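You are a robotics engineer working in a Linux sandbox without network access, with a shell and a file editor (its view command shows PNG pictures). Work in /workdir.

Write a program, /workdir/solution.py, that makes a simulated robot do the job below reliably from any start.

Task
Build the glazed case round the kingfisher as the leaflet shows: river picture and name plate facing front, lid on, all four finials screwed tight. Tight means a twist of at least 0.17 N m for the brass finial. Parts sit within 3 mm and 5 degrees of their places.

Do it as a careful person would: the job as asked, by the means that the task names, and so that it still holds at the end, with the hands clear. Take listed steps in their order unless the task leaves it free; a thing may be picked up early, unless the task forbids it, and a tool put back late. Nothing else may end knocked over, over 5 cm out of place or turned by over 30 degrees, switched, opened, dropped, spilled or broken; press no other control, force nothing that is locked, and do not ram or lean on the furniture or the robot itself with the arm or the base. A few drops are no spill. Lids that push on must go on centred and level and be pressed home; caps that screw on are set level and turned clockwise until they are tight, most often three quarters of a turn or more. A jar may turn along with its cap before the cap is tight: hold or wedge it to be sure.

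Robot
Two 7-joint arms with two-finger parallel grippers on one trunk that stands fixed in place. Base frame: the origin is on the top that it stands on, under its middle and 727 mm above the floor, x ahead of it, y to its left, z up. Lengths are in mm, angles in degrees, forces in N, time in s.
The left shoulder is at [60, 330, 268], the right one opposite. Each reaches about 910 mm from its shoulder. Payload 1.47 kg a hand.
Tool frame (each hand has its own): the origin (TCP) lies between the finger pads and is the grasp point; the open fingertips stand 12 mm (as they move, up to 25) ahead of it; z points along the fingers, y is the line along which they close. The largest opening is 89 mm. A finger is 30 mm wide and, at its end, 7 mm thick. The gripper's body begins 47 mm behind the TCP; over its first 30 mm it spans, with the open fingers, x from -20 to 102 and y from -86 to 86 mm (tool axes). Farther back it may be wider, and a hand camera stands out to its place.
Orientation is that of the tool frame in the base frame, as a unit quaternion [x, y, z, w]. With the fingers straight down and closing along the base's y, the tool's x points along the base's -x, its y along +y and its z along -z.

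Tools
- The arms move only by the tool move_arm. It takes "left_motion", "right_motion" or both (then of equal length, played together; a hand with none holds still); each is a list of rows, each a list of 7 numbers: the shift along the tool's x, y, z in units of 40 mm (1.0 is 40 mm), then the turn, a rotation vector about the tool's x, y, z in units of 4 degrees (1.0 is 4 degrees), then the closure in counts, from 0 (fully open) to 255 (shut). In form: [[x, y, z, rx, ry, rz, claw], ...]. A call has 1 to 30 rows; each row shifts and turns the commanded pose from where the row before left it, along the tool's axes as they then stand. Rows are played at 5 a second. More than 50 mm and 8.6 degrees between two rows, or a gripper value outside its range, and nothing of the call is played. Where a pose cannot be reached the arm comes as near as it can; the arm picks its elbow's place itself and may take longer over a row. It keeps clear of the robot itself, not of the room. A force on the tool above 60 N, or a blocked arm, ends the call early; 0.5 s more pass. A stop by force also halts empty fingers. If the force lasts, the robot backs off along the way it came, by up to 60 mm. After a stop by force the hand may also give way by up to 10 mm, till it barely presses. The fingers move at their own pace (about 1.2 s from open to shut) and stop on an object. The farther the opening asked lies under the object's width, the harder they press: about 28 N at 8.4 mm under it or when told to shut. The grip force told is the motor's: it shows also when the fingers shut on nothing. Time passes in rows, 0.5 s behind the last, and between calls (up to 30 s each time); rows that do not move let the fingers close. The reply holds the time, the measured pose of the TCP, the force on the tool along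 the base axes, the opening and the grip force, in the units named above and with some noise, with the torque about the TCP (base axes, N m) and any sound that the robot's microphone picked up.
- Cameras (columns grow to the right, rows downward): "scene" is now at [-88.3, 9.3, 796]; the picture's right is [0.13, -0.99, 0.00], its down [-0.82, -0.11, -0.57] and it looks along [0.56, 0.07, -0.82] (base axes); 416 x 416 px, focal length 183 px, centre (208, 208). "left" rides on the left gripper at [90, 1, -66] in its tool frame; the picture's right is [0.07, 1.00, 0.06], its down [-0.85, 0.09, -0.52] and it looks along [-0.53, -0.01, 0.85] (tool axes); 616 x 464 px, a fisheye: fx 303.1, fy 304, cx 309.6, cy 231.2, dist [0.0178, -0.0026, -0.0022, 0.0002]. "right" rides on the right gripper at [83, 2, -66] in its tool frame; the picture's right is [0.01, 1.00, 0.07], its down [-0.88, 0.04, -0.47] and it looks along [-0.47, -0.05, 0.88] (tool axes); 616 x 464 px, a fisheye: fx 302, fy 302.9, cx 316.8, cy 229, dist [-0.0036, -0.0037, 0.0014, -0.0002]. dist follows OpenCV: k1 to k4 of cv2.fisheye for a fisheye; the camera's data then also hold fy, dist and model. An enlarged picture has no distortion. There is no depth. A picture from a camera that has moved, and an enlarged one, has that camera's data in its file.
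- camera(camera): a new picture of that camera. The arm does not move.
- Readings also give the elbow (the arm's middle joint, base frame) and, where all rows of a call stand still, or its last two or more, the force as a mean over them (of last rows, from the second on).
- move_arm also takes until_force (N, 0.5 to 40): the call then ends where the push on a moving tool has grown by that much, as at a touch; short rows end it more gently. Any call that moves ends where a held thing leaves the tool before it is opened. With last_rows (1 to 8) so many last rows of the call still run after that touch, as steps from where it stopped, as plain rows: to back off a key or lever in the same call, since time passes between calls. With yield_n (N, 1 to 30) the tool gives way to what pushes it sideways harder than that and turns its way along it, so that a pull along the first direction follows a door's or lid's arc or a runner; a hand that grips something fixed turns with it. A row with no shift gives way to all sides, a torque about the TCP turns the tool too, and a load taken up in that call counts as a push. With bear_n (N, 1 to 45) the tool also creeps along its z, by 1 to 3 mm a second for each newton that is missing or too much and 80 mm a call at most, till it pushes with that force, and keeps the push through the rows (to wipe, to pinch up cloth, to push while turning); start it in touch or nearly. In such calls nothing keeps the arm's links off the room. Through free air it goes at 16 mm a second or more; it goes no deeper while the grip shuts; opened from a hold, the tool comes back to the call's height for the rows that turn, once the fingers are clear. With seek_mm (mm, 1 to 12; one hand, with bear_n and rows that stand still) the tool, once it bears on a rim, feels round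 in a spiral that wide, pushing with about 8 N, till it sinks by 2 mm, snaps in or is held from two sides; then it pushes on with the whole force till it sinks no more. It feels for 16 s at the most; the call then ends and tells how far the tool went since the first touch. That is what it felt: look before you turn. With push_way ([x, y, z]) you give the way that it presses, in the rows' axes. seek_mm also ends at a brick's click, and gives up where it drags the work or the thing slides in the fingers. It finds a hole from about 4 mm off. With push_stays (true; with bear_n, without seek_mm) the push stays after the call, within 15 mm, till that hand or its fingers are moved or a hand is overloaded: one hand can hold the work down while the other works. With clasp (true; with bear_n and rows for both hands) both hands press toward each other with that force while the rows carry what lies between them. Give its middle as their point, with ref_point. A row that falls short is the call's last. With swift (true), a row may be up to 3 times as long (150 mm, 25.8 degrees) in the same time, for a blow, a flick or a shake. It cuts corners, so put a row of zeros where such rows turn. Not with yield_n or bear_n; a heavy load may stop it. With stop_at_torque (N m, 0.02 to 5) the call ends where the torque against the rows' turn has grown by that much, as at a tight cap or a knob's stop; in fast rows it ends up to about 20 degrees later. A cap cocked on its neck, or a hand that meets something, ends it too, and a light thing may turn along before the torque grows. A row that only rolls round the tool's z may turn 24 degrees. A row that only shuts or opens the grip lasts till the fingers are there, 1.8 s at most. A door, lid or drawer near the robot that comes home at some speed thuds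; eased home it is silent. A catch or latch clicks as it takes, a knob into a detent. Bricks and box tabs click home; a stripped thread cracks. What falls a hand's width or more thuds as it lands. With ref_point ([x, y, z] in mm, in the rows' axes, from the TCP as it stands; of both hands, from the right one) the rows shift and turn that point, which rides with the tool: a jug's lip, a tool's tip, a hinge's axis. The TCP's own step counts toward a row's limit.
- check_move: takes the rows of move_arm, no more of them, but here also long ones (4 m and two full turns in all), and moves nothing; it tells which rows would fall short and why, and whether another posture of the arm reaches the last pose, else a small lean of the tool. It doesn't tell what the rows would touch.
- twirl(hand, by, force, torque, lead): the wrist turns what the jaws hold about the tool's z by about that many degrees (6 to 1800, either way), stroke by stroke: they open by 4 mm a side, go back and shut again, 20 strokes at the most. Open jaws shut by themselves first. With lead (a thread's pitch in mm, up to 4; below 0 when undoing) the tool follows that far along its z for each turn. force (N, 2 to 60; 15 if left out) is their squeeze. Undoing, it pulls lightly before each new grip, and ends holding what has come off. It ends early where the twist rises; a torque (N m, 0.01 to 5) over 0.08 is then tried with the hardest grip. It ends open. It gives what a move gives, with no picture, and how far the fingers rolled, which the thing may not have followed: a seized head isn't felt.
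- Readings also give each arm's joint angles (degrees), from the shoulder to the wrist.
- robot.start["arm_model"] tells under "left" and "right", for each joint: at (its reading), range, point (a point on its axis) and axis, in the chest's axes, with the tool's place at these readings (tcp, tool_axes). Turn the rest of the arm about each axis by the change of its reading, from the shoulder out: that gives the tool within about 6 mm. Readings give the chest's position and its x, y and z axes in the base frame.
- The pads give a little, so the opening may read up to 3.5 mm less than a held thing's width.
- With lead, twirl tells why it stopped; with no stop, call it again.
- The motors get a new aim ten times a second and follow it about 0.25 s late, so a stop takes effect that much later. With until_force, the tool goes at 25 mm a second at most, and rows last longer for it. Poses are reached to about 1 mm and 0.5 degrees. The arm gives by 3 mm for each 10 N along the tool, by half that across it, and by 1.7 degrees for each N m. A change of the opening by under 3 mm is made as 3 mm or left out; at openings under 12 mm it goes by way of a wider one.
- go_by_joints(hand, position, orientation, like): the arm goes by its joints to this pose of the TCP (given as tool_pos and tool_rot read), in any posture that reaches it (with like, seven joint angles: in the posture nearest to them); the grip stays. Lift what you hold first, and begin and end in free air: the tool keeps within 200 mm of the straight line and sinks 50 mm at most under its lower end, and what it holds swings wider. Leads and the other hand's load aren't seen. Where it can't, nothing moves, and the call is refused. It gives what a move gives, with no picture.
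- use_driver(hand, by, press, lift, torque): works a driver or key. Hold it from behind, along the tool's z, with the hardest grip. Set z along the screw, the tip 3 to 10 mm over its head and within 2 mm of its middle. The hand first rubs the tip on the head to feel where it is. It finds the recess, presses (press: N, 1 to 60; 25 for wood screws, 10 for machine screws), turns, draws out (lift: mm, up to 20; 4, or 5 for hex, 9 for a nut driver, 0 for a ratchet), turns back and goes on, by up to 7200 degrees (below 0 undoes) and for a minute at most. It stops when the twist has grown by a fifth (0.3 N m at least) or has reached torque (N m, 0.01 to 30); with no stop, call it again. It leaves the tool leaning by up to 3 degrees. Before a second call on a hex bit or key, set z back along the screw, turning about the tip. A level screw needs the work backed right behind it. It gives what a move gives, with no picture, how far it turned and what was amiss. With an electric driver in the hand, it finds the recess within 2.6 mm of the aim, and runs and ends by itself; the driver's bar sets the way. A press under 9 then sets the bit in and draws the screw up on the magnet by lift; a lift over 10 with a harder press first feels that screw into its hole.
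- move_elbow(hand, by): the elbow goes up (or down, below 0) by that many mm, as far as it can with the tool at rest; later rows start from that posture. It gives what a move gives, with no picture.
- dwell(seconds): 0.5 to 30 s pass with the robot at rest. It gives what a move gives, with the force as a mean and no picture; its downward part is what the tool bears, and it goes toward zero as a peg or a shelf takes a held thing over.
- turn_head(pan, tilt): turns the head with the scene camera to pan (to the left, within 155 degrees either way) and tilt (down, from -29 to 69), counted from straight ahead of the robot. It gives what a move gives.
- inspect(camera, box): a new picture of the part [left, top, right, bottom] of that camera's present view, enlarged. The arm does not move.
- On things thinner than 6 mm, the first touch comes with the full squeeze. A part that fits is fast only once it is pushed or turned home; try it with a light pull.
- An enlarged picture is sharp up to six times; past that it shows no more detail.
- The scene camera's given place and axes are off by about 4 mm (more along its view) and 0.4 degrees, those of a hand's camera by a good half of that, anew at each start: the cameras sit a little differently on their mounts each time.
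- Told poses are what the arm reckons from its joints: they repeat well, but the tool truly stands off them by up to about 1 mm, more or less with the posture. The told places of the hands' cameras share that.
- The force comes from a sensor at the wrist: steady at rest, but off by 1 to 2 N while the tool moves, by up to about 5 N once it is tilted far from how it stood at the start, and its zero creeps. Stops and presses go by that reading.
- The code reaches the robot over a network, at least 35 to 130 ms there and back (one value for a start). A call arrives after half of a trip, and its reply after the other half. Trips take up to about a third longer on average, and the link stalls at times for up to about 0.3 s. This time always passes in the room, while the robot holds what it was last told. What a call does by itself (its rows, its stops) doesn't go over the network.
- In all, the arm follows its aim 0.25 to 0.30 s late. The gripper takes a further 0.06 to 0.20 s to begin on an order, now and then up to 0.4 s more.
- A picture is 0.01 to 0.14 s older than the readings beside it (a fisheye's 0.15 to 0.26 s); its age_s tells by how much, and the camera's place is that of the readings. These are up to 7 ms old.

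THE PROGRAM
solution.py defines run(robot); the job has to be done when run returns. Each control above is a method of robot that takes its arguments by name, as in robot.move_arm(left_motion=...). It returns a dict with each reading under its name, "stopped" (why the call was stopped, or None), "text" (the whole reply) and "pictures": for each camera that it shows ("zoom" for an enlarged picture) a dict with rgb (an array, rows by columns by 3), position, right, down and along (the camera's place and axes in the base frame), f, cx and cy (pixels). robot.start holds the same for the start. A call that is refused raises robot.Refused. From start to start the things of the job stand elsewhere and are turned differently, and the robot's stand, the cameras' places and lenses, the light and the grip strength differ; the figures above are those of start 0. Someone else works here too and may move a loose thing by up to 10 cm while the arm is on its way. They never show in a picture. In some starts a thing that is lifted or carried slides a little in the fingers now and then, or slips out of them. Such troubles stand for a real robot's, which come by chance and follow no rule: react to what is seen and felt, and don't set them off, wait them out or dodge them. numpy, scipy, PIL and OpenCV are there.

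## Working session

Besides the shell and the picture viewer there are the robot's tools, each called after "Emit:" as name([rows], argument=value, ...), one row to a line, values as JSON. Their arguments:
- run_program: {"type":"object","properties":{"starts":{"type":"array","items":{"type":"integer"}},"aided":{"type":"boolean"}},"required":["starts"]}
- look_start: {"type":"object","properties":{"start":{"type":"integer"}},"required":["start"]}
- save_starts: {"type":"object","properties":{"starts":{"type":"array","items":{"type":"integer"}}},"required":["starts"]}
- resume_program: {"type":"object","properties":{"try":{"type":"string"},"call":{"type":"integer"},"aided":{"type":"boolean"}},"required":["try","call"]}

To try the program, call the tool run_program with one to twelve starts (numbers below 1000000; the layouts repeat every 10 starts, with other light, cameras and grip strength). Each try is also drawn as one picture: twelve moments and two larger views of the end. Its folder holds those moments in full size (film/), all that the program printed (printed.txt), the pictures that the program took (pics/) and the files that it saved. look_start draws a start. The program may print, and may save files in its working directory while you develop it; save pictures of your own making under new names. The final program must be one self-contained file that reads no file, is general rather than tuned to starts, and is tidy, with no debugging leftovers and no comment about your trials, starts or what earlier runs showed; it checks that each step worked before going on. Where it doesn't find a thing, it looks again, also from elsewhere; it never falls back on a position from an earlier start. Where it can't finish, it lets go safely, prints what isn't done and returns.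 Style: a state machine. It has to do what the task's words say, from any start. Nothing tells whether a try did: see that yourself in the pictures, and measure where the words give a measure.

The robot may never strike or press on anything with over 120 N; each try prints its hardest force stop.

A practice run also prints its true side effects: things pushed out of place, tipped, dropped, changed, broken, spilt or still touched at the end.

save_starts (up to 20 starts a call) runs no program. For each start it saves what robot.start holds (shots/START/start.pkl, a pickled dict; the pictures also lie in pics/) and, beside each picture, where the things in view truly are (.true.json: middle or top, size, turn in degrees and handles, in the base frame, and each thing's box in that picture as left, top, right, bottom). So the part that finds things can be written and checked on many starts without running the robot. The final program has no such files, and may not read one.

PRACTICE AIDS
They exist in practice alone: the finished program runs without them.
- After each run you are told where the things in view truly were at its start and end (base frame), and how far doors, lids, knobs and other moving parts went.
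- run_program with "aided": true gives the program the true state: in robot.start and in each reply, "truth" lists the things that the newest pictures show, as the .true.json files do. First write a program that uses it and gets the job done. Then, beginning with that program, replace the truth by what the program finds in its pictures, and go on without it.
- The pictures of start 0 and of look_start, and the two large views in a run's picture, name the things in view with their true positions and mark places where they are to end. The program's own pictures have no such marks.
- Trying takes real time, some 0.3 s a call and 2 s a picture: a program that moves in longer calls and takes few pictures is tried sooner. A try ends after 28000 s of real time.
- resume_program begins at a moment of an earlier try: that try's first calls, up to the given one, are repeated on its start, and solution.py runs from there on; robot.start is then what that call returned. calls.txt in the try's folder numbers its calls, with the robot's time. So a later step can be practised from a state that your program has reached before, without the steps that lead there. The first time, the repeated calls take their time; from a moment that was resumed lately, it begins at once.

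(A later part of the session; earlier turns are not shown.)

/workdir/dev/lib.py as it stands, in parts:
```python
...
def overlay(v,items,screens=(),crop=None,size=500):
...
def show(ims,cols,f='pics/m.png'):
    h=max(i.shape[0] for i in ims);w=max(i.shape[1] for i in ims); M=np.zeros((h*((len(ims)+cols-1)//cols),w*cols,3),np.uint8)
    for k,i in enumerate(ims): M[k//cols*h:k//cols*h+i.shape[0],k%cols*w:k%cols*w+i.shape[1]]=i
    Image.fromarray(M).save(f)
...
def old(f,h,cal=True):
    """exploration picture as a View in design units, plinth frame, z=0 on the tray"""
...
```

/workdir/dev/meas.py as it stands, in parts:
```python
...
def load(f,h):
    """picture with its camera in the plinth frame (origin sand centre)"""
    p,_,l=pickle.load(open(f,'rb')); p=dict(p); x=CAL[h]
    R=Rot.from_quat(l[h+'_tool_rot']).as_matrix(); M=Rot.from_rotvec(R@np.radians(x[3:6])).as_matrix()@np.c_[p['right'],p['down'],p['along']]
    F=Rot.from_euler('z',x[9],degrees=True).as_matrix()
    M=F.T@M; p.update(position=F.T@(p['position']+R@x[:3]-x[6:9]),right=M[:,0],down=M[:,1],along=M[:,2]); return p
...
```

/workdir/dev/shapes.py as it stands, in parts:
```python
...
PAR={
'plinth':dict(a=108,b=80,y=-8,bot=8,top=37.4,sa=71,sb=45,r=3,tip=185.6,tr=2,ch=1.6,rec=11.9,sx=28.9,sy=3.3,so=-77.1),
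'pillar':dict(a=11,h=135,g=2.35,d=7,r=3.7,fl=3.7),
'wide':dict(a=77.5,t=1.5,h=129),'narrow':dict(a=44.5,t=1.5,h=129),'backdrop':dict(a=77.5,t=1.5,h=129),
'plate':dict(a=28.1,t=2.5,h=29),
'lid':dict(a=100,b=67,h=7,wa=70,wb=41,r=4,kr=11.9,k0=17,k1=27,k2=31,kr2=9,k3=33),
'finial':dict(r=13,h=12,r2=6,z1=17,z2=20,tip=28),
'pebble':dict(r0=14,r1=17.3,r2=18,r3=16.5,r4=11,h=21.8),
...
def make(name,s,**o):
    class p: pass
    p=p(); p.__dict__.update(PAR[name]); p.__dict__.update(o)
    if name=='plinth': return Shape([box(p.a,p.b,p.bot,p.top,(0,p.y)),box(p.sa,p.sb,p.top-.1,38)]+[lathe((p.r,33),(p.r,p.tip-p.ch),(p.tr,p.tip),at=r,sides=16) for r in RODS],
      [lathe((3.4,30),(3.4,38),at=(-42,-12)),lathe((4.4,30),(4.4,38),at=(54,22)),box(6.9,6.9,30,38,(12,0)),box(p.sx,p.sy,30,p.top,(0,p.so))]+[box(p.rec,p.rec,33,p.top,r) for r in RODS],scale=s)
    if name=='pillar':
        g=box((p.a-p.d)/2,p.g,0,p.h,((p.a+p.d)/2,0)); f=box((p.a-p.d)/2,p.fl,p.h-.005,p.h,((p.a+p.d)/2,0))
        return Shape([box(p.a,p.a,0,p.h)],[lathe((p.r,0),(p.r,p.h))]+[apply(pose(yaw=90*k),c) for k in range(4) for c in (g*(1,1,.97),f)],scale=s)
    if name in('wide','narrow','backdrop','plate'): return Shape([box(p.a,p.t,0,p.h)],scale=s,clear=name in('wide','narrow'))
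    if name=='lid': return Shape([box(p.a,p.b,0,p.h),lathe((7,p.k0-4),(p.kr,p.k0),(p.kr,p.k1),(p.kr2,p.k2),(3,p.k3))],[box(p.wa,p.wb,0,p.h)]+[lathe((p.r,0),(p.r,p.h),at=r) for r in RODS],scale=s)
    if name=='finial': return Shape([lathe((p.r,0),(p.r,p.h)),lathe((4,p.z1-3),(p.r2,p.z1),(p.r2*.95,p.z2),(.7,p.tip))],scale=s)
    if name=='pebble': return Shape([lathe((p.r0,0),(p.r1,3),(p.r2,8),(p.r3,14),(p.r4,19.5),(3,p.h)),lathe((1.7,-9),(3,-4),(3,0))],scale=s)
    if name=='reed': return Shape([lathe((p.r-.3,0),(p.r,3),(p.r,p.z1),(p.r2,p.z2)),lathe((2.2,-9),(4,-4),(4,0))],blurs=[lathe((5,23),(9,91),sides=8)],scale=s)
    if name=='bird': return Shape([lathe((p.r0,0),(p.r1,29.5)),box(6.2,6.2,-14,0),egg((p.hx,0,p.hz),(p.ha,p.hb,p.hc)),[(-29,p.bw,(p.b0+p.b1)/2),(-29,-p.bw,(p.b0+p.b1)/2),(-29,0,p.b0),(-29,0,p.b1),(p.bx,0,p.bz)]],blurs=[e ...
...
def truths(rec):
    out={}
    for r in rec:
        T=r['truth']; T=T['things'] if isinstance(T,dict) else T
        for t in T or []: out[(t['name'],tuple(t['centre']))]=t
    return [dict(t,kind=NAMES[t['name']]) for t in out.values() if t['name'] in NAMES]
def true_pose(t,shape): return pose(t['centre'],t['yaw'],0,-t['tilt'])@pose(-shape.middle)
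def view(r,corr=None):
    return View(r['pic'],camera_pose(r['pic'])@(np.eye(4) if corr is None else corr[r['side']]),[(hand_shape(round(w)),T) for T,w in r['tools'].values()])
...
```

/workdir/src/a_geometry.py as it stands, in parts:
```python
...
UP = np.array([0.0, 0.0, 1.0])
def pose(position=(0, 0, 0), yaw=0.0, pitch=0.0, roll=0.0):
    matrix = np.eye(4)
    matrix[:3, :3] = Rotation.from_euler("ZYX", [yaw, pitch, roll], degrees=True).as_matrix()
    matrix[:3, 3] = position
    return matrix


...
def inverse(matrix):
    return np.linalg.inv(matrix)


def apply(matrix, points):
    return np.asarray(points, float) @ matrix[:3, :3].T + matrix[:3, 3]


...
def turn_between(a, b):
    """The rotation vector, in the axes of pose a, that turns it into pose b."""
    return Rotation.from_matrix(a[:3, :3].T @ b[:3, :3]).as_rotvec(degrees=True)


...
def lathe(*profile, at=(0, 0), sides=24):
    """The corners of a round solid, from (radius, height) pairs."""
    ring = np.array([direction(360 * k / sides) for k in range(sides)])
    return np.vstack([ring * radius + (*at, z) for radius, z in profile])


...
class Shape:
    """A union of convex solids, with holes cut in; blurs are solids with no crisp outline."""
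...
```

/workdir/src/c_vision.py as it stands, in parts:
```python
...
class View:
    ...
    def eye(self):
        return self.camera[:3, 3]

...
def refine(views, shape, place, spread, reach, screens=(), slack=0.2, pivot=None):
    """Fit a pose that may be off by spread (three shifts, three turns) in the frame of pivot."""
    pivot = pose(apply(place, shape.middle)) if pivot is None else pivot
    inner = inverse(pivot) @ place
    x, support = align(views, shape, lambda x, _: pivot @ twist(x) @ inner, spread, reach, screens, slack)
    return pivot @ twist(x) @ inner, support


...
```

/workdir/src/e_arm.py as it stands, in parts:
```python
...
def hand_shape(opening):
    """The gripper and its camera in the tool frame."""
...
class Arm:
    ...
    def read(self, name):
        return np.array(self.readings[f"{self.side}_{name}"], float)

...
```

View /workdir/pics/m.png

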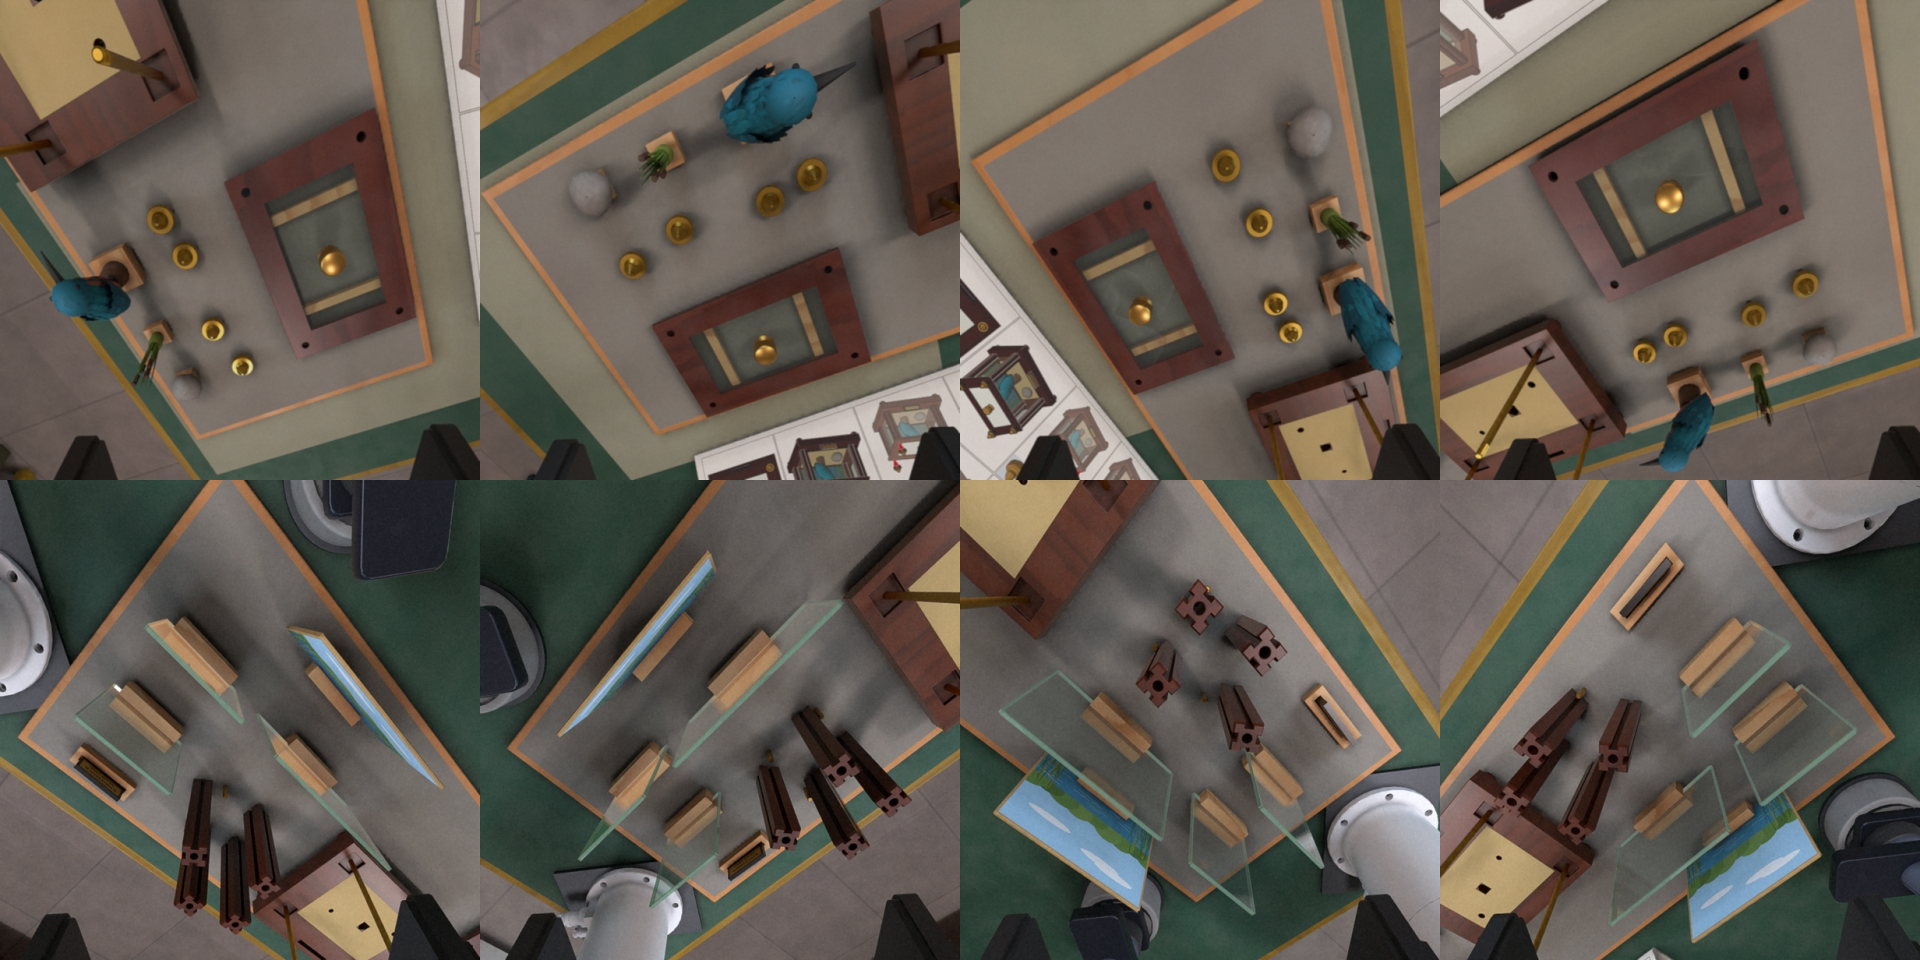

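```bash
cd /workdir && cat > dev/t.py <<'EOF'
exec(open('dev/lib.py').read()); exec(open('dev/shapes.py').read())
cal=pickle.load(open('dev/cal11.pkl','rb'))
res={}
ims=[]
for st in (20,21,26,29):
    rec=pickle.load(open(f'runs/011_start{st}/rec.pkl','rb')); s=(cal[st]['sleft']+cal[st]['sright'])/2
    V={h:[view(r,cal[st]) for r in rec if r['tag']=='survey' and r['side']==h] for h in('left','right')}
    TT=[(t,make(t['kind'],s)) for t in truths(rec)]
    seen=set()
    for t,sh in TT:
        if t['kind']=='plinth': continue
        P=true_pose(t,sh); h='left' if apply(inverse(cal[st]['Pleft']),t['centre'])[0]>0 else 'right'
        scr=[(b,true_pose(a,b)) for a,b in TT if a is not t]
        Q,q=refine(V[h],sh,P,(4,4,3,2,2,4),5,scr)
        res.setdefault(t['kind'],[]).append(np.r_[P[:3,:3].T@(apply(Q,sh.middle)-apply(P,sh.middle)),turn_between(P,Q),q])
        if st==21 and t['kind'] not in seen:
            seen.add(t['kind'])
            for v in V[h][::2]: ims.append(overlay(v,[(sh,Q)],scr,True,300))
for k,r in res.items(): print(k,np.mean(r,0),np.std(r,0),np.min(r,0)[-1].round(2))
show(ims,6)
EOF
python dev/t.py
```

```text
pillar [ 0.06 -0.38  0.03 -0.01  0.03  0.28  0.74] [0.57 0.44 0.67 0.06 0.1  0.44 0.04] 0.68
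backdrop [-0.29  0.27  0.02  0.4  -0.01  0.02  0.61] [0.39 0.29 2.24 0.12 0.07 0.32 0.07] 0.53
narrow [ 0.13  0.38 -0.42  0.23  0.05  0.01  0.65] [0.29 0.51 0.77 0.12 0.1  0.27 0.04] 0.59
wide [-0.04  0.22 -0.63  0.08  0.03 -0.03  0.69] [0.49 0.32 0.85 0.25 0.11 0.21 0.03] 0.66
bird [-0.01 -0.05 -0.44 -0.29  0.4   0.96  0.58] [0.73 0.15 0.75 0.38 0.09 2.11 0.02] 0.57
reed [ 0.08 -0.07  0.15 -0.06 -0.09  0.16  0.81] [0.65 0.42 0.58 0.41 0.45 0.18 0.04] 0.74
pebble [-0.62  0.36  1.02  0.19 -0.06  0.3   0.43] [0.5  1.22 0.63 0.83 0.27 0.5  0.06] 0.33
plate [ 0.32 -0.32  0.3   1.79 -0.54  0.1   0.67] [0.23 0.76 1.11 2.27 0.26 0.45 0.04] 0.62
lid [-0.1  -0.15  1.04  0.09 -0.06  0.03  0.83] [0.71 0.35 0.57 0.18 0.05 0.26 0.05] 0.77
finial [-0.15  0.34  1.65  0.91  1.24 -0.    0.48] [0.82 0.69 1.2  1.99 2.05 0.59 0.02] 0.45
```

View /workdir/pics/m.png

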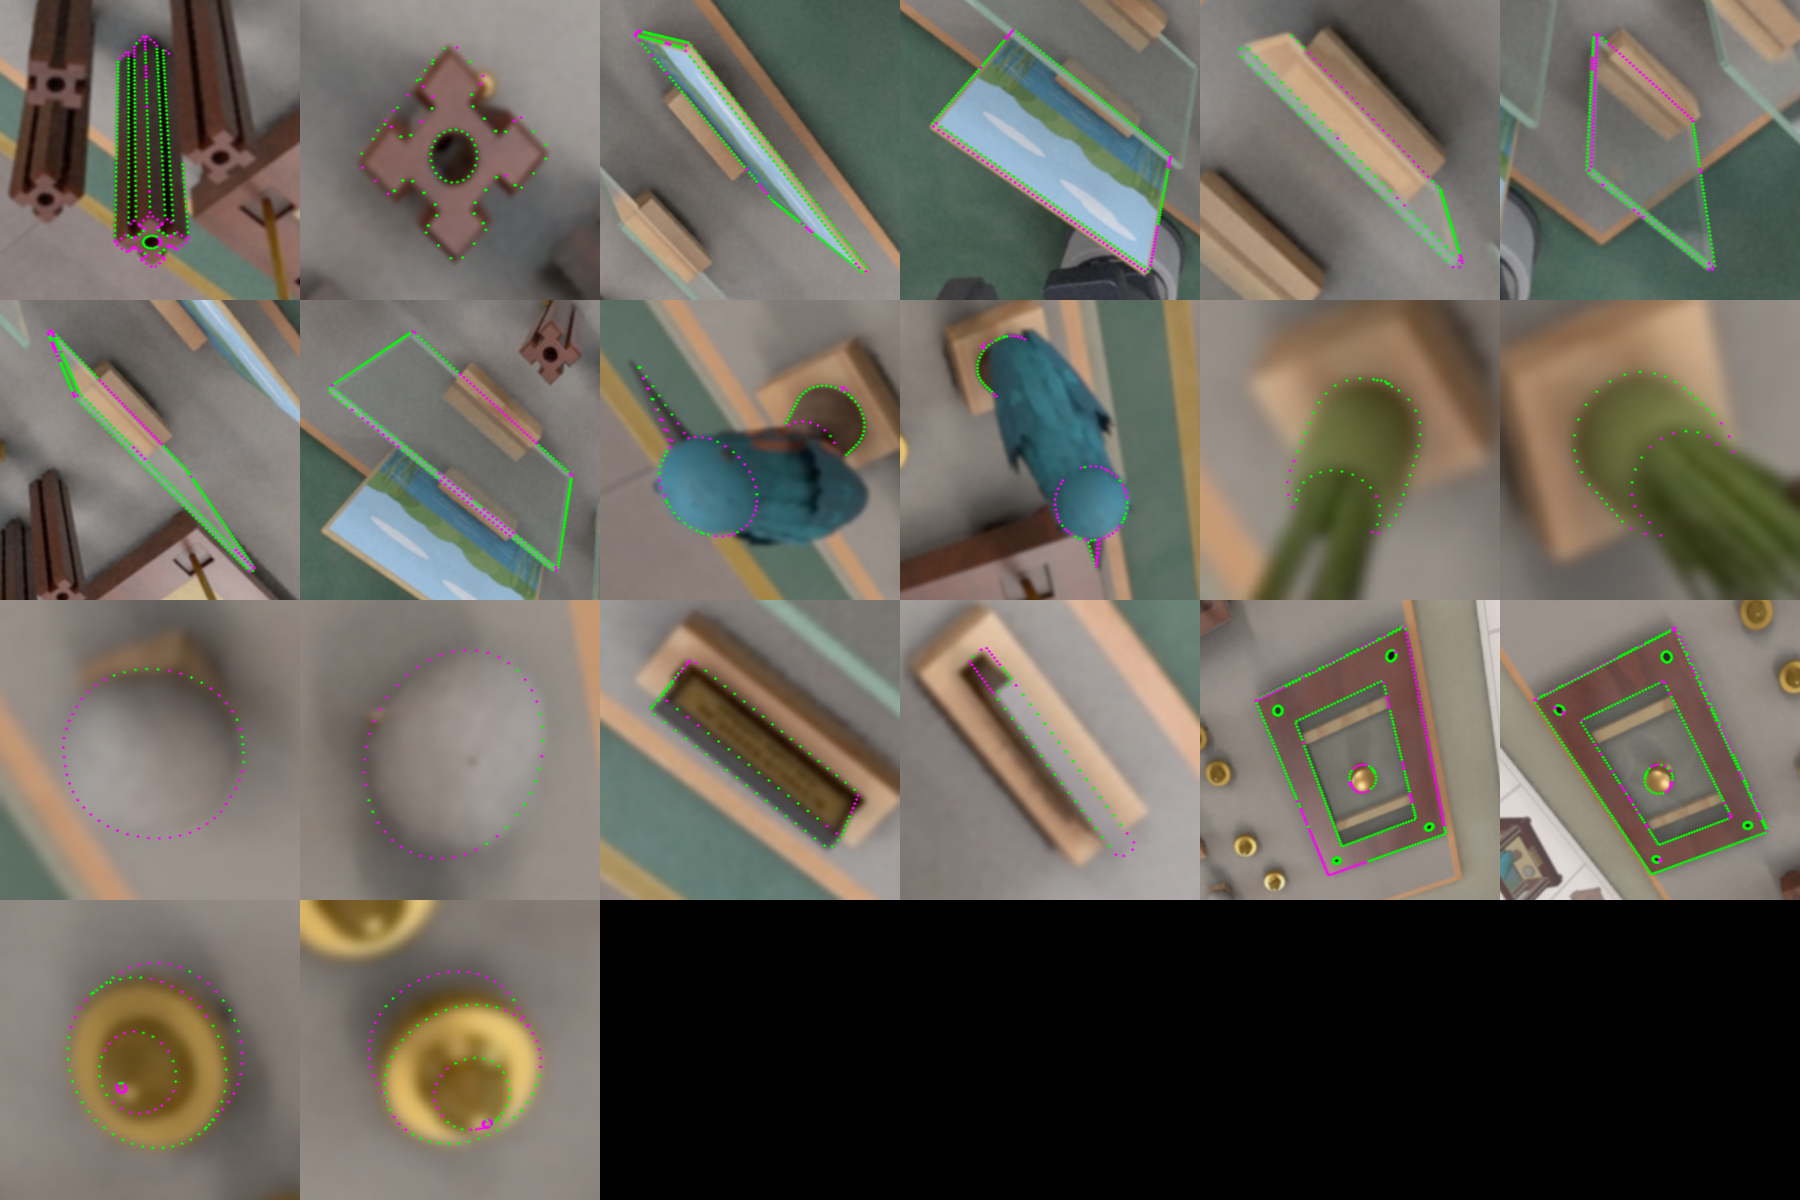

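```bash
cd /workdir && for d in runs/00[3-9]*; do echo $d: $(ls $d | grep pkl | tr '\n' ' '); done
```

```text
runs/003_start1: leaf.pkl leafz.pkl leafz1.pkl leafz2.pkl
runs/004_start1: L0.pkl L1.pkl L2.pkl L3.pkl L4.pkl L5.pkl f.pkl f0.pkl f1.pkl f2.pkl f3.pkl g.pkl g0.pkl g1.pkl g2.pkl g3.pkl g4.pkl h.pkl h0.pkl h1.pkl k.pkl k0.pkl k1.pkl k2.pkl k3.pkl leaf.pkl pl.pkl pl0.pkl pl1.pkl pl2.pkl
runs/005_start0: f.pkl f0.pkl f2.pkl f3.pkl g.pkl g0.pkl g1.pkl g2.pkl h.pkl h0.pkl h1.pkl h2.pkl i.pkl i1.pkl p0.pkl p1.pkl p2.pkl p3.pkl pz0.pkl pz1.pkl pz2.pkl pz3.pkl q0.pkl q1.pkl q2.pkl q3.pkl
runs/006_start7: cleft0.pkl cleft1.pkl cleft2.pkl cleft3.pkl cleft4.pkl cleft5.pkl cleft6.pkl cleft7.pkl cright0.pkl cright1.pkl cright2.pkl cright3.pkl cright4.pkl cright5.pkl cright6.pkl cright7.pkl cwleft0.pkl cwleft1.pkl cwleft2.pkl cwleft3.pkl cwleft4.pkl cwleft5.pkl cwleft6.pkl cwleft7.pkl cwright0.pkl cwright1.pkl cwright2.pkl cwright3.pkl cwright4.pkl cwright5.pkl cwright6.pkl cwright7.pkl czleft0.pkl czleft1.pkl czleft2.pkl czleft3.pkl czleft4.pkl czleft5.pkl czleft6.pkl czleft7.pkl czright0.pkl czright1.pkl czright2.pkl czright3.pkl czright4.pkl czright5.pkl czright6.pkl czright7.pkl fingleft.pkl fingright.pkl gp0.pkl gp1.pkl gp2.pkl gp3.pkl gp4.pkl s.pkl
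runs/007_start7: afin0.pkl afin1.pkl afin2.pkl afin3.pkl afin4.pkl aking0.pkl aking1.pkl aking2.pkl aking3.pkl aking4.pkl apeb0.pkl apeb1.pkl apeb2.pkl apeb3.pkl apeb4.pkl areed0.pkl areed1.pkl areed2.pkl areed3.pkl areed4.pkl bknob0.pkl bknob1.pkl bknob2.pkl blid0.pkl blid1.pkl blid2.pkl cpane0.pkl cpane1.pkl cpane2.pkl cpil0.pkl cpil1.pkl cpil2.pkl dnar0.pkl dnar1.pkl dnar2.pkl dplate0.pkl dplate1.pkl dplate2.pkl
runs/008_start7: kingfisher0.pkl kingfisher1.pkl kingfisher2.pkl kingfisher3.pkl kingfisher4.pkl kingfisher5.pkl pebble0.pkl pebble1.pkl pebble2.pkl pebble3.pkl pebble4.pkl pebble5.pkl plate0.pkl plate1.pkl plate2.pkl plate4.pkl plate5.pkl reed0.pkl reed1.pkl reed2.pkl reed3.pkl reed4.pkl reed5.pkl
runs/009_start7: backdrop1.pkl backdrop2.pkl backdrop3.pkl finial01.pkl finial02.pkl finial03.pkl fs0.pkl fs1.pkl ft00.pkl ft01.pkl ft02.pkl ft10.pkl ft11.pkl ft12.pkl lid1.pkl lid2.pkl lid3.pkl narrow01.pkl narrow02.pkl narrow03.pkl pillar01.pkl pillar02.pkl pillar03.pkl wide1.pkl wide2.pkl wide3.pkl
```

```bash
cd /workdir && cat > dev/t.py <<'EOF'
exec(open('dev/lib.py').read()); exec(open('dev/shapes.py').read())
fs=['007_start7/afin0','007_start7/afin2','007_start7/afin4','009_start7/finial01','009_start7/finial02','009_start7/finial03','009_start7/fs0','009_start7/fs1','009_start7/ft00','009_start7/ft01','009_start7/ft02','007_start7/bknob1',
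'007_start7/apeb0','007_start7/apeb2','007_start7/apeb4','008_start7/pebble1','008_start7/pebble2','008_start7/pebble3','008_start7/pebble4','008_start7/pebble5','009_start7/lid1','009_start7/lid2','009_start7/lid3','008_start7/reed2']
show([cv2.resize(np.asarray(pickle.load(open(f'runs/{f}.pkl','rb'))[0]['rgb']),(300,300),interpolation=cv2.INTER_AREA) for f in fs],6)
EOF
python dev/t.py
```

```text
(no output)
```

View /workdir/pics/m.png

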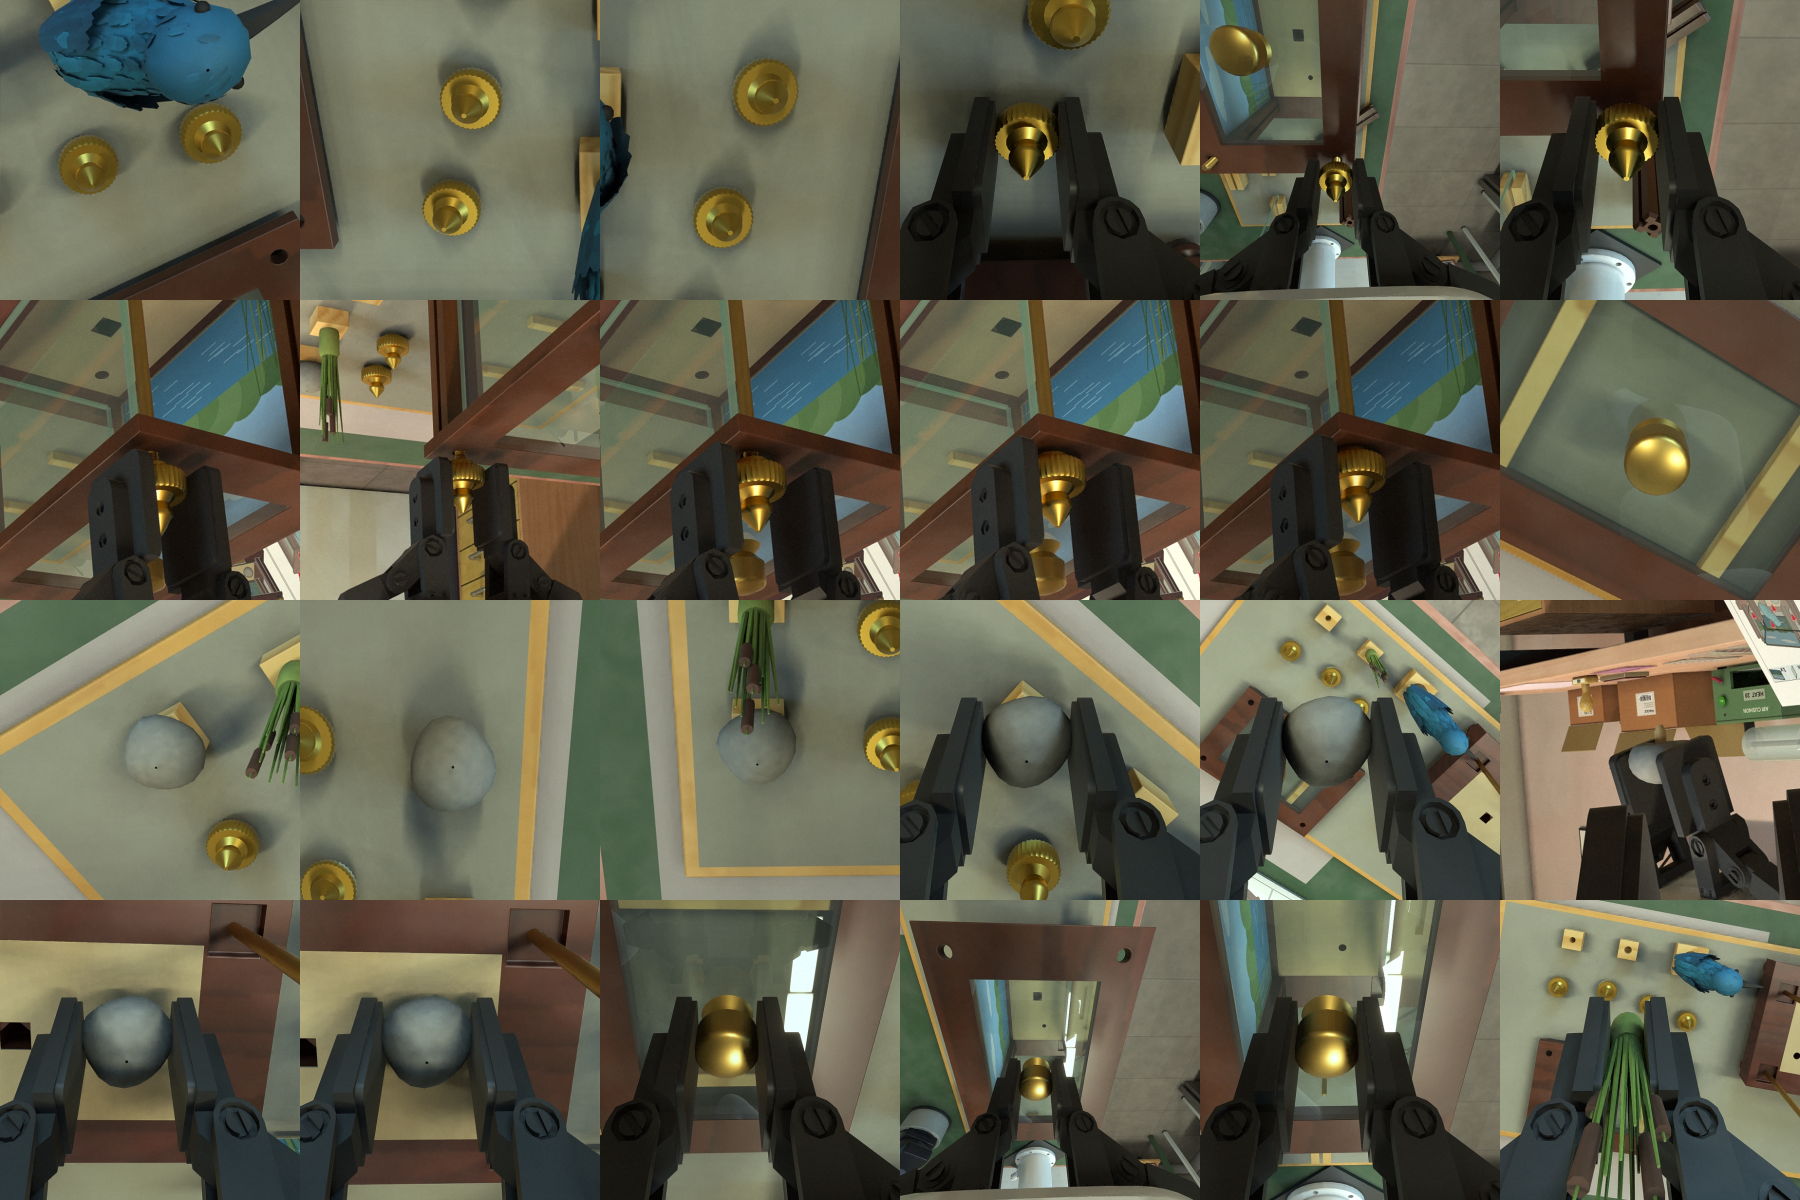

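```bash
cd /workdir && cat > dev/tune.py <<'EOF'
exec(open('dev/lib.py').read()); exec(open('dev/shapes.py').read())
def tune(mk,par,sets,spread,keys=None,steps=(1,.5,.25),slack=.1):
    """sets: list of [views,pose,screens]"""
    def score(p,keep=False):
        sh=mk(p); t=0
        for S in sets:
            Q,q=refine(S[0],sh,S[1],spread,1.9,S[2],slack); t+=q
            if keep: S[1]=Q
        return t/len(sets)
    best=score(par,True)
    for d in steps:
        for rep in range(2):
            for k in keys or par:
                for sg in(1,-1):
                    q=score({**par,k:par[k]+sg*d})
                    if q>best+1e-4: best=q; par={**par,k:round(par[k]+sg*d,2)}; break
            best=score(par,True)
        print(d,round(best,3),par)
    return par
EOF
cat > dev/t.py <<'EOF'
exec(open('dev/tune.py').read())
V=[old(f'runs/007_start7/afin{k}.pkl','left') for k in range(5)]+[old(f'runs/009_start7/fs1.pkl','right')]
import json
rec=pickle.load(open('runs/010_start27/rec.pkl','rb')); T=truths(rec); t=[t for t in T if t['kind']=='plinth'][0]; s=.928
P0=pose(t['centre'][:2]+[t['foot_top_z'][0]],t['yaw'])@pose((0,8*s,0))
F=[apply(inverse(P0),t['centre'])/s*(1,1,0) for t in T if t['kind']=='finial']; print(F)
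def mk(p): return Shape([lathe((p['r0'],0),(p['r'],p['c']),(p['r'],p['h'])),lathe((p['r1'],p['h']-.1),(p['rw'],p['zw'])),lathe((p['rw'],p['zw']),(p['r2'],p['z1']),(p['rt'],p['tip']))])
par=dict(r0=11,r=12.8,c=2,h=9,r1=7.5,rw=4.5,zw=14,r2=6.3,z1=17,rt=1,tip=28)
sets=[]
for f in F:
    Q,q=refine(V[:5],mk(par),pose(f),(4,4,1,.1,.1,.1),5); print(Q[:3,3],q); sets.append([V[:5],Q,()])
par=tune(mk,par,sets,(1,1,.1,.05,.05,.05))
show([overlay(v,[(mk(par),sets[0][1])],(),True,400) for v in V[:5]]+[overlay(v,[(mk(par),sets[1][1])],(),True,400) for v in V[:5]],5)
EOF
time python dev/t.py
```

```text
[array([187.18,   8.98,   0.  ]), array([239.97,  -3.05,   0.  ])]
[187.62   9.53   2.12] 0.4693279617598249
[240.64  -3.52   2.02] 0.5032613628797
1 0.451 {'r0': 11, 'r': 12.8, 'c': 3, 'h': 10, 'r1': 7.5, 'rw': 3.5, 'zw': 13, 'r2': 6.3, 'z1': 17, 'rt': 1, 'tip': 27}
0.5 0.516 {'r0': 11.0, 'r': 12.3, 'c': 3.5, 'h': 11.0, 'r1': 7.5, 'rw': 4.0, 'zw': 12.0, 'r2': 6.3, 'z1': 17.5, 'rt': 1, 'tip': 27}
0.25 0.579 {'r0': 10.75, 'r': 12.05, 'c': 3.0, 'h': 11.25, 'r1': 7.5, 'rw': 4.0, 'zw': 12.25, 'r2': 6.55, 'z1': 18.0, 'rt': 1, 'tip': 27.25}
real	0m6.091s
user	0m6.172s
sys	0m0.108s
```

View /workdir/pics/m.png

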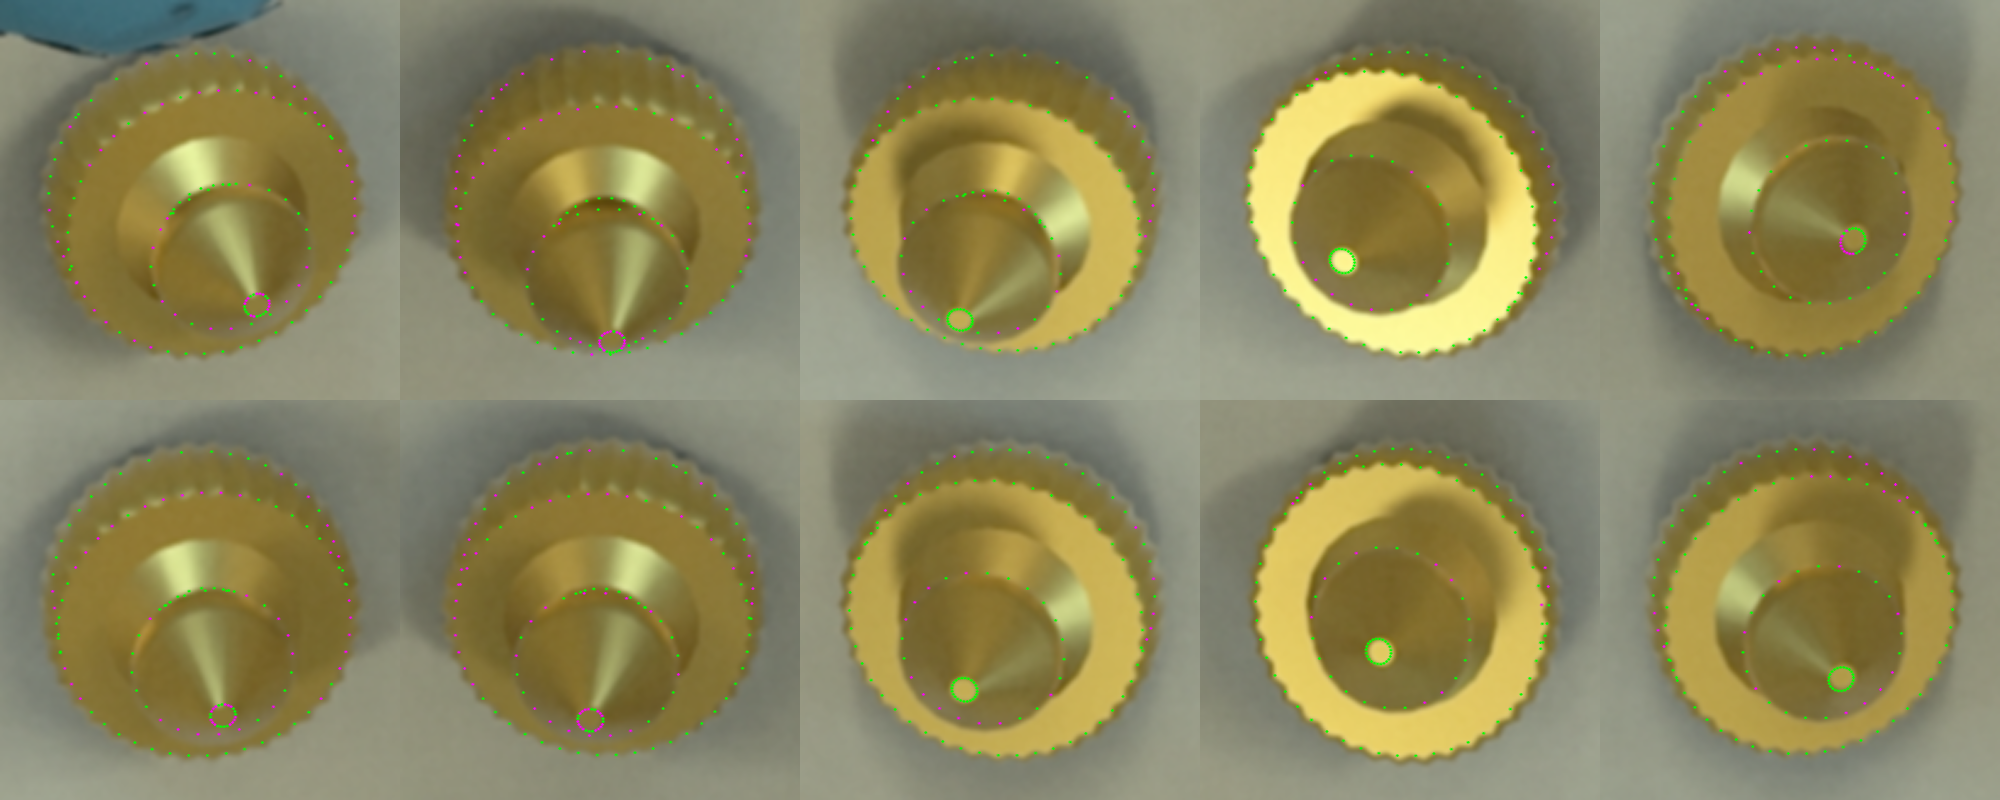

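```bash
cd /workdir && cat > dev/t.py <<'EOF'
exec(open('dev/tune.py').read())
def mk(p): return Shape([lathe((p['r0'],0),(p['r'],p['c']),(p['r'],p['h'])),lathe((p['r1'],p['h']),(p['rw'],p['zw']),sides=16),lathe((p['rw'],p['zw']),(p['r2'],p['z1']),(0,p['tip']),sides=16)])
par=dict(r0=11,r=12.4,c=3,h=12,r1=7.6,rw=4.5,zw=15.5,r2=6.5,z1=19,tip=29.7)
sh=mk(par); ims=[]
def tool(f,h):
    p,_,l=pickle.load(open(f,'rb')); x=CAL[h]
    T=np.eye(4);T[:3,:3]=Rotation.from_quat(l[h+'_tool_rot']).as_matrix();T[:3,3]=l[h+'_tool_pos']
    T=inverse(pose(x[6:9],x[9]))@T; T[:3,3]=T[:3,3]/.928+UP*38; return T
for f,h in(('ft00','right'),('ft02','right'),('fs1','right'),('finial03','left'),('finial01','left')):
    f=f'runs/009_start7/{f}.pkl'; v=old(f,h); T=tool(f,'left'); P=pose(apply(T,(0,0,29)))
    hs=Shape([s.points for s in hand_shape(24).solids],scale=1/.928)
    Q,q=refine([v],sh,P,(3,3,3,.1,.1,.1),5,[(hs,T)]); print(Q[:3,3],P[:3,3],q); ims.append(overlay(v,[(sh,Q)],[(hs,T)],True,400))
v=old('runs/009_start7/fs1.pkl','right')
Q,q=refine([v],sh,pose((240,-3,0)),(6,6,1,.1,.1,.1),8); print(Q[:3,3],q); ims.append(overlay(v,[(sh,Q)],[],True,400))
V=[old(f'runs/007_start7/afin{k}.pkl','left') for k in range(5)]
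Q,q=refine(V,sh,pose((240,-3,0)),(6,6,2,.1,.1,.1),8); print(Q[:3,3],q); ims+=[overlay(v,[(sh,Q)],[],True,400) for v in V[:2]]
show(ims,4)
EOF
time python dev/t.py
```

```text
[-82.89 -51.42 180.04] [-84.13 -52.1  180.12] 0.4908107786106208
[-84.44 -52.02 176.37] [-84.51 -51.93 177.11] 0.503707321720754
[ 84.89 -53.16 181.56] [ 84.65 -52.32 182.82] 0.4648221847863453
[-85.67 -52.17 181.69] [-85.22 -52.14 182.6 ] 0.48006243725225833
[186.99   9.42   0.43] [187.29   9.71   1.24] 0.43852249315125197
[241.87  -2.87   0.04] 0.1161602215495273
[240.69  -3.45   0.81] 0.5729633502288891
real	0m1.039s
user	0m1.122s
sys	0m0.092s
```

View /workdir/pics/m.png

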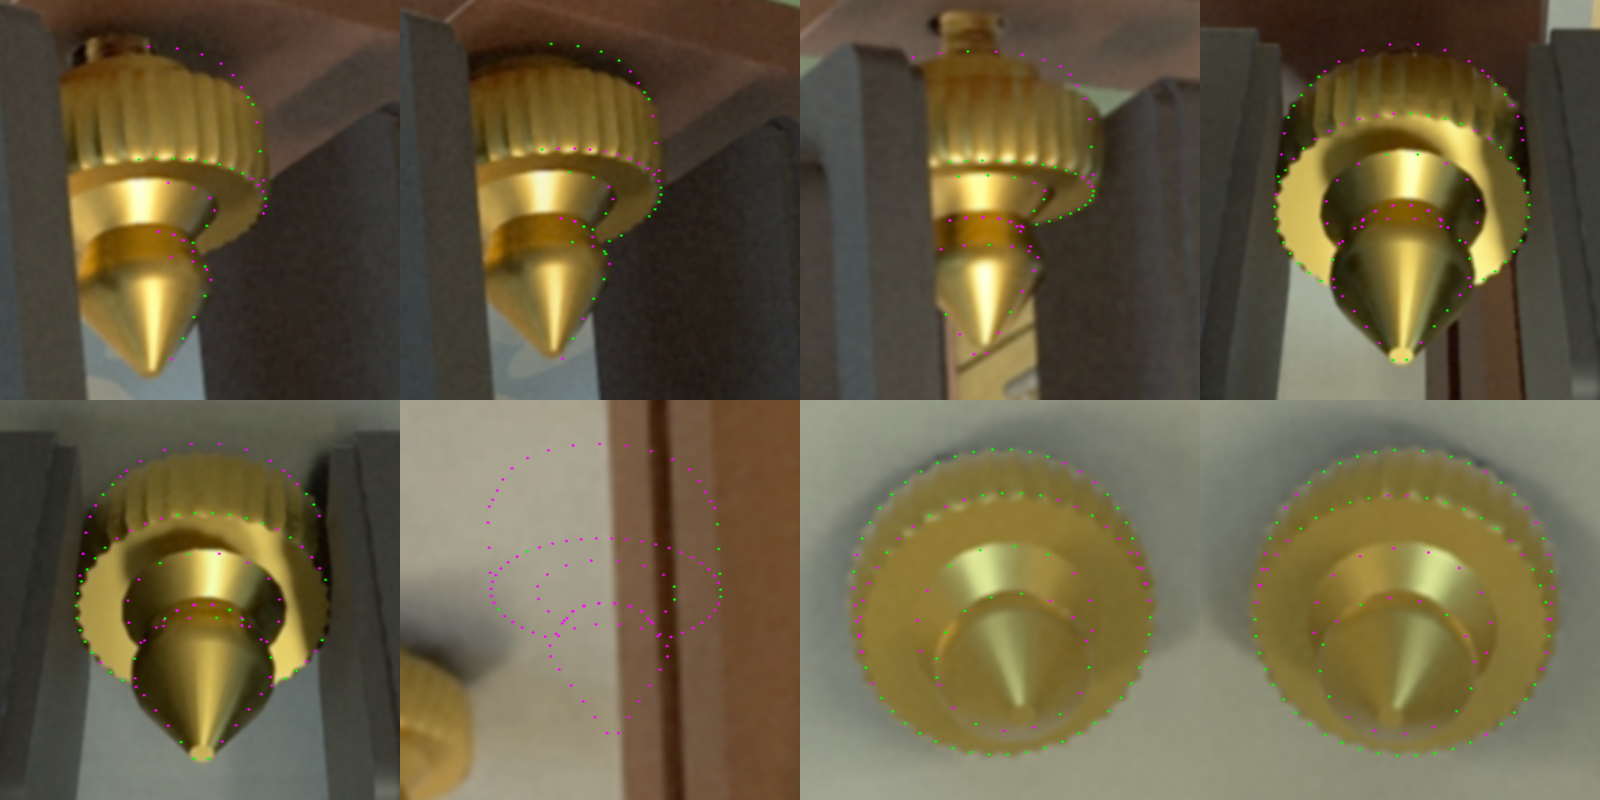

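```bash
cd /workdir && python - <<'EOF'
s=open('dev/shapes.py').read()
import re
s=s.replace("'finial':dict(r=13,h=12,r2=6,z1=17,z2=20,tip=28),","'finial':dict(r0=8.5,r=12.4,c=3,h=12,r1=7.8,rw=4.6,zw=15.5,r2=6.5,z1=19,tip=30),")
s=re.sub(r"    if name=='finial'.*\n","    if name=='finial': return Shape([lathe((p.r0,0),(p.r0,p.c)),lathe((p.r,p.c),(p.r,p.h),sides=36),lathe((p.r1,p.h),(p.rw,p.zw),sides=16),lathe((p.rw,p.zw),(p.r2,p.z1),(0,p.tip),sides=16)],scale=s)\n",s)
s=s.replace("lathe((7,p.k0-4),(p.kr,p.k0),(p.kr,p.k1),(p.kr2,p.k2),(3,p.k3))]","lathe((p.kr,p.k0),(p.kr,p.k1),(p.kr2,p.k2),(0,p.k3))]")
s=s.replace("(3,p.h)),lathe((1.7","(0,p.h)),lathe((1.7")
open('dev/shapes.py','w').write(s)
EOF
cat > dev/t.py <<'EOF'
exec(open('dev/tune.py').read())
rec=pickle.load(open('runs/010_start27/rec.pkl','rb')); T=truths(rec); t=[t for t in T if t['kind']=='plinth'][0]; s=.928
P0=pose(t['centre'][:2]+[t['foot_top_z'][0]],t['yaw'])@pose((0,8*s,0))
def tp(t):
    M=inverse(P0)@true_pose(t,make(t['kind'],s)); M[:3,3]/=s; return M
ALL=[(t['kind'],make(t['kind'],1),tp(t)) for t in T]
ims=[]
for kind,fs,h,keys in(('pebble',[f'apeb{k}' for k in range(5)],'left',None),('reed',[f'areed{k}' for k in range(5)],'left',None),('bird',[f'aking{k}' for k in range(5)],'left',None),('lid',[f'b{n}{k}' for k in range(3) for n in('lid','knob')],'left',None),
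   ('pillar',[f'cpil{k}' for k in range(3)],'right',None),('plate',[f'dplate{k}' for k in range(3)],'right',None),('narrow',[f'dnar{k}' for k in range(3)],'right',None),('wide',[f'cpane{k}' for k in range(3)],'right',None)):
    V=[old(f'runs/007_start7/{f}.pkl',h) for f in fs]; sets=[]
    for k,sh,P in ALL:
        if k==kind:
            scr=[(b,Q) for _,b,Q in ALL if Q is not P]
            Q,q=refine(V,sh,P,(3,3,3,2,2,3),4,scr); print(kind,Q[:3,3],q); 
            if q>.3: sets.append([V,Q,scr])
    par=tune(lambda p:make(kind,1,**p),PAR[kind],sets[:2],(1,1,1,.5,.5,.5),keys,(.5,.25))
    ims+=[overlay(v,[(make(kind,1,**par),sets[0][1])],sets[0][2],True,330) for v in V[:3]]
show(ims,6)
EOF
time python dev/t.py
```

```text
pebble [350.76 -69.55  11.78] 0.46419848808524045
0.5 0.367 {'r0': 14.5, 'r1': 17.8, 'r2': 18, 'r3': 16.5, 'r4': 11, 'h': 21.8}
0.25 0.37 {'r0': 14.75, 'r1': 17.8, 'r2': 17.75, 'r3': 16.5, 'r4': 11, 'h': 21.8}
reed [279.93 -69.46  13.81] 0.8006984195959184
0.5 0.795 {'r': 7.4, 'z1': 19.0, 'r2': 6.0, 'z2': 22.5}
0.25 0.802 {'r': 7.4, 'z1': 18.5, 'r2': 6.0, 'z2': 22.0}
bird [199.69 -69.15  16.06] 0.5028923288138426
0.5 0.445 {'r0': 13, 'r1': 10.8, 'hx': -16.5, 'hz': 99, 'ha': 15.5, 'hb': 12.5, 'hc': 13.0, 'bx': -53.5, 'bz': 93.8, 'bw': 3.8, 'b0': 94.5, 'b1': 103}
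0.25 0.472 {'r0': 13.25, 'r1': 11.05, 'hx': -16.0, 'hz': 98.75, 'ha': 15.25, 'hb': 12.5, 'hc': 13.5, 'bx': -53.0, 'bz': 93.55, 'bw': 3.8, 'b0': 94.75, 'b1': 102.75}
lid [269.57 130.44   8.46] 0.8083702530382418
0.5 0.81 {'a': 100, 'b': 67, 'h': 6.0, 'wa': 70, 'wb': 41, 'r': 4, 'kr': 11.9, 'k0': 16.0, 'k1': 27.5, 'k2': 31, 'kr2': 9, 'k3': 33}
0.25 0.81 {'a': 100, 'b': 67, 'h': 6.0, 'wa': 70, 'wb': 41, 'r': 4, 'kr': 11.9, 'k0': 16.25, 'k1': 27.5, 'k2': 31, 'kr2': 9, 'k3': 33}
pillar [-184.56  -60.81    1.93] 0.7254789084378355
pillar [-232.65  -70.18    2.05] 0.727529578884484
pillar [-201.18   -6.15    1.83] 0.647234745937461
pillar [-249.96    4.68    0.47] 0.7306195187106547
0.5 0.65 {'a': 11, 'h': 135, 'g': 2.35, 'd': 6.5, 'r': 3.7, 'fl': 3.7}
0.25 0.71 {'a': 11, 'h': 134.75, 'g': 2.1, 'd': 6.75, 'r': 3.7, 'fl': 3.45}
plate [-359.56  -76.66    4.98] 0.76077201040177
0.5 0.623 {'a': 28.1, 't': 2.5, 'h': 29}
0.25 0.624 {'a': 28.1, 't': 2.5, 'h': 29}
narrow [-364.34   88.6     4.58] 0.5745671398083542
narrow [-364.48    8.98    5.96] 0.6341356653606328
0.5 0.57 {'a': 44.5, 't': 1.5, 'h': 129.5}
0.25 0.587 {'a': 44.25, 't': 1.75, 'h': 129.75}
wide [-249.27  163.44    4.85] 0.5884199358421699
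0.5 0.772 {'a': 76.5, 't': 2.5, 'h': 129.0}
0.25 0.842 {'a': 77.0, 't': 2.75, 'h': 129.0}
real	0m25.501s
user	0m25.523s
sys	0m0.156s
```

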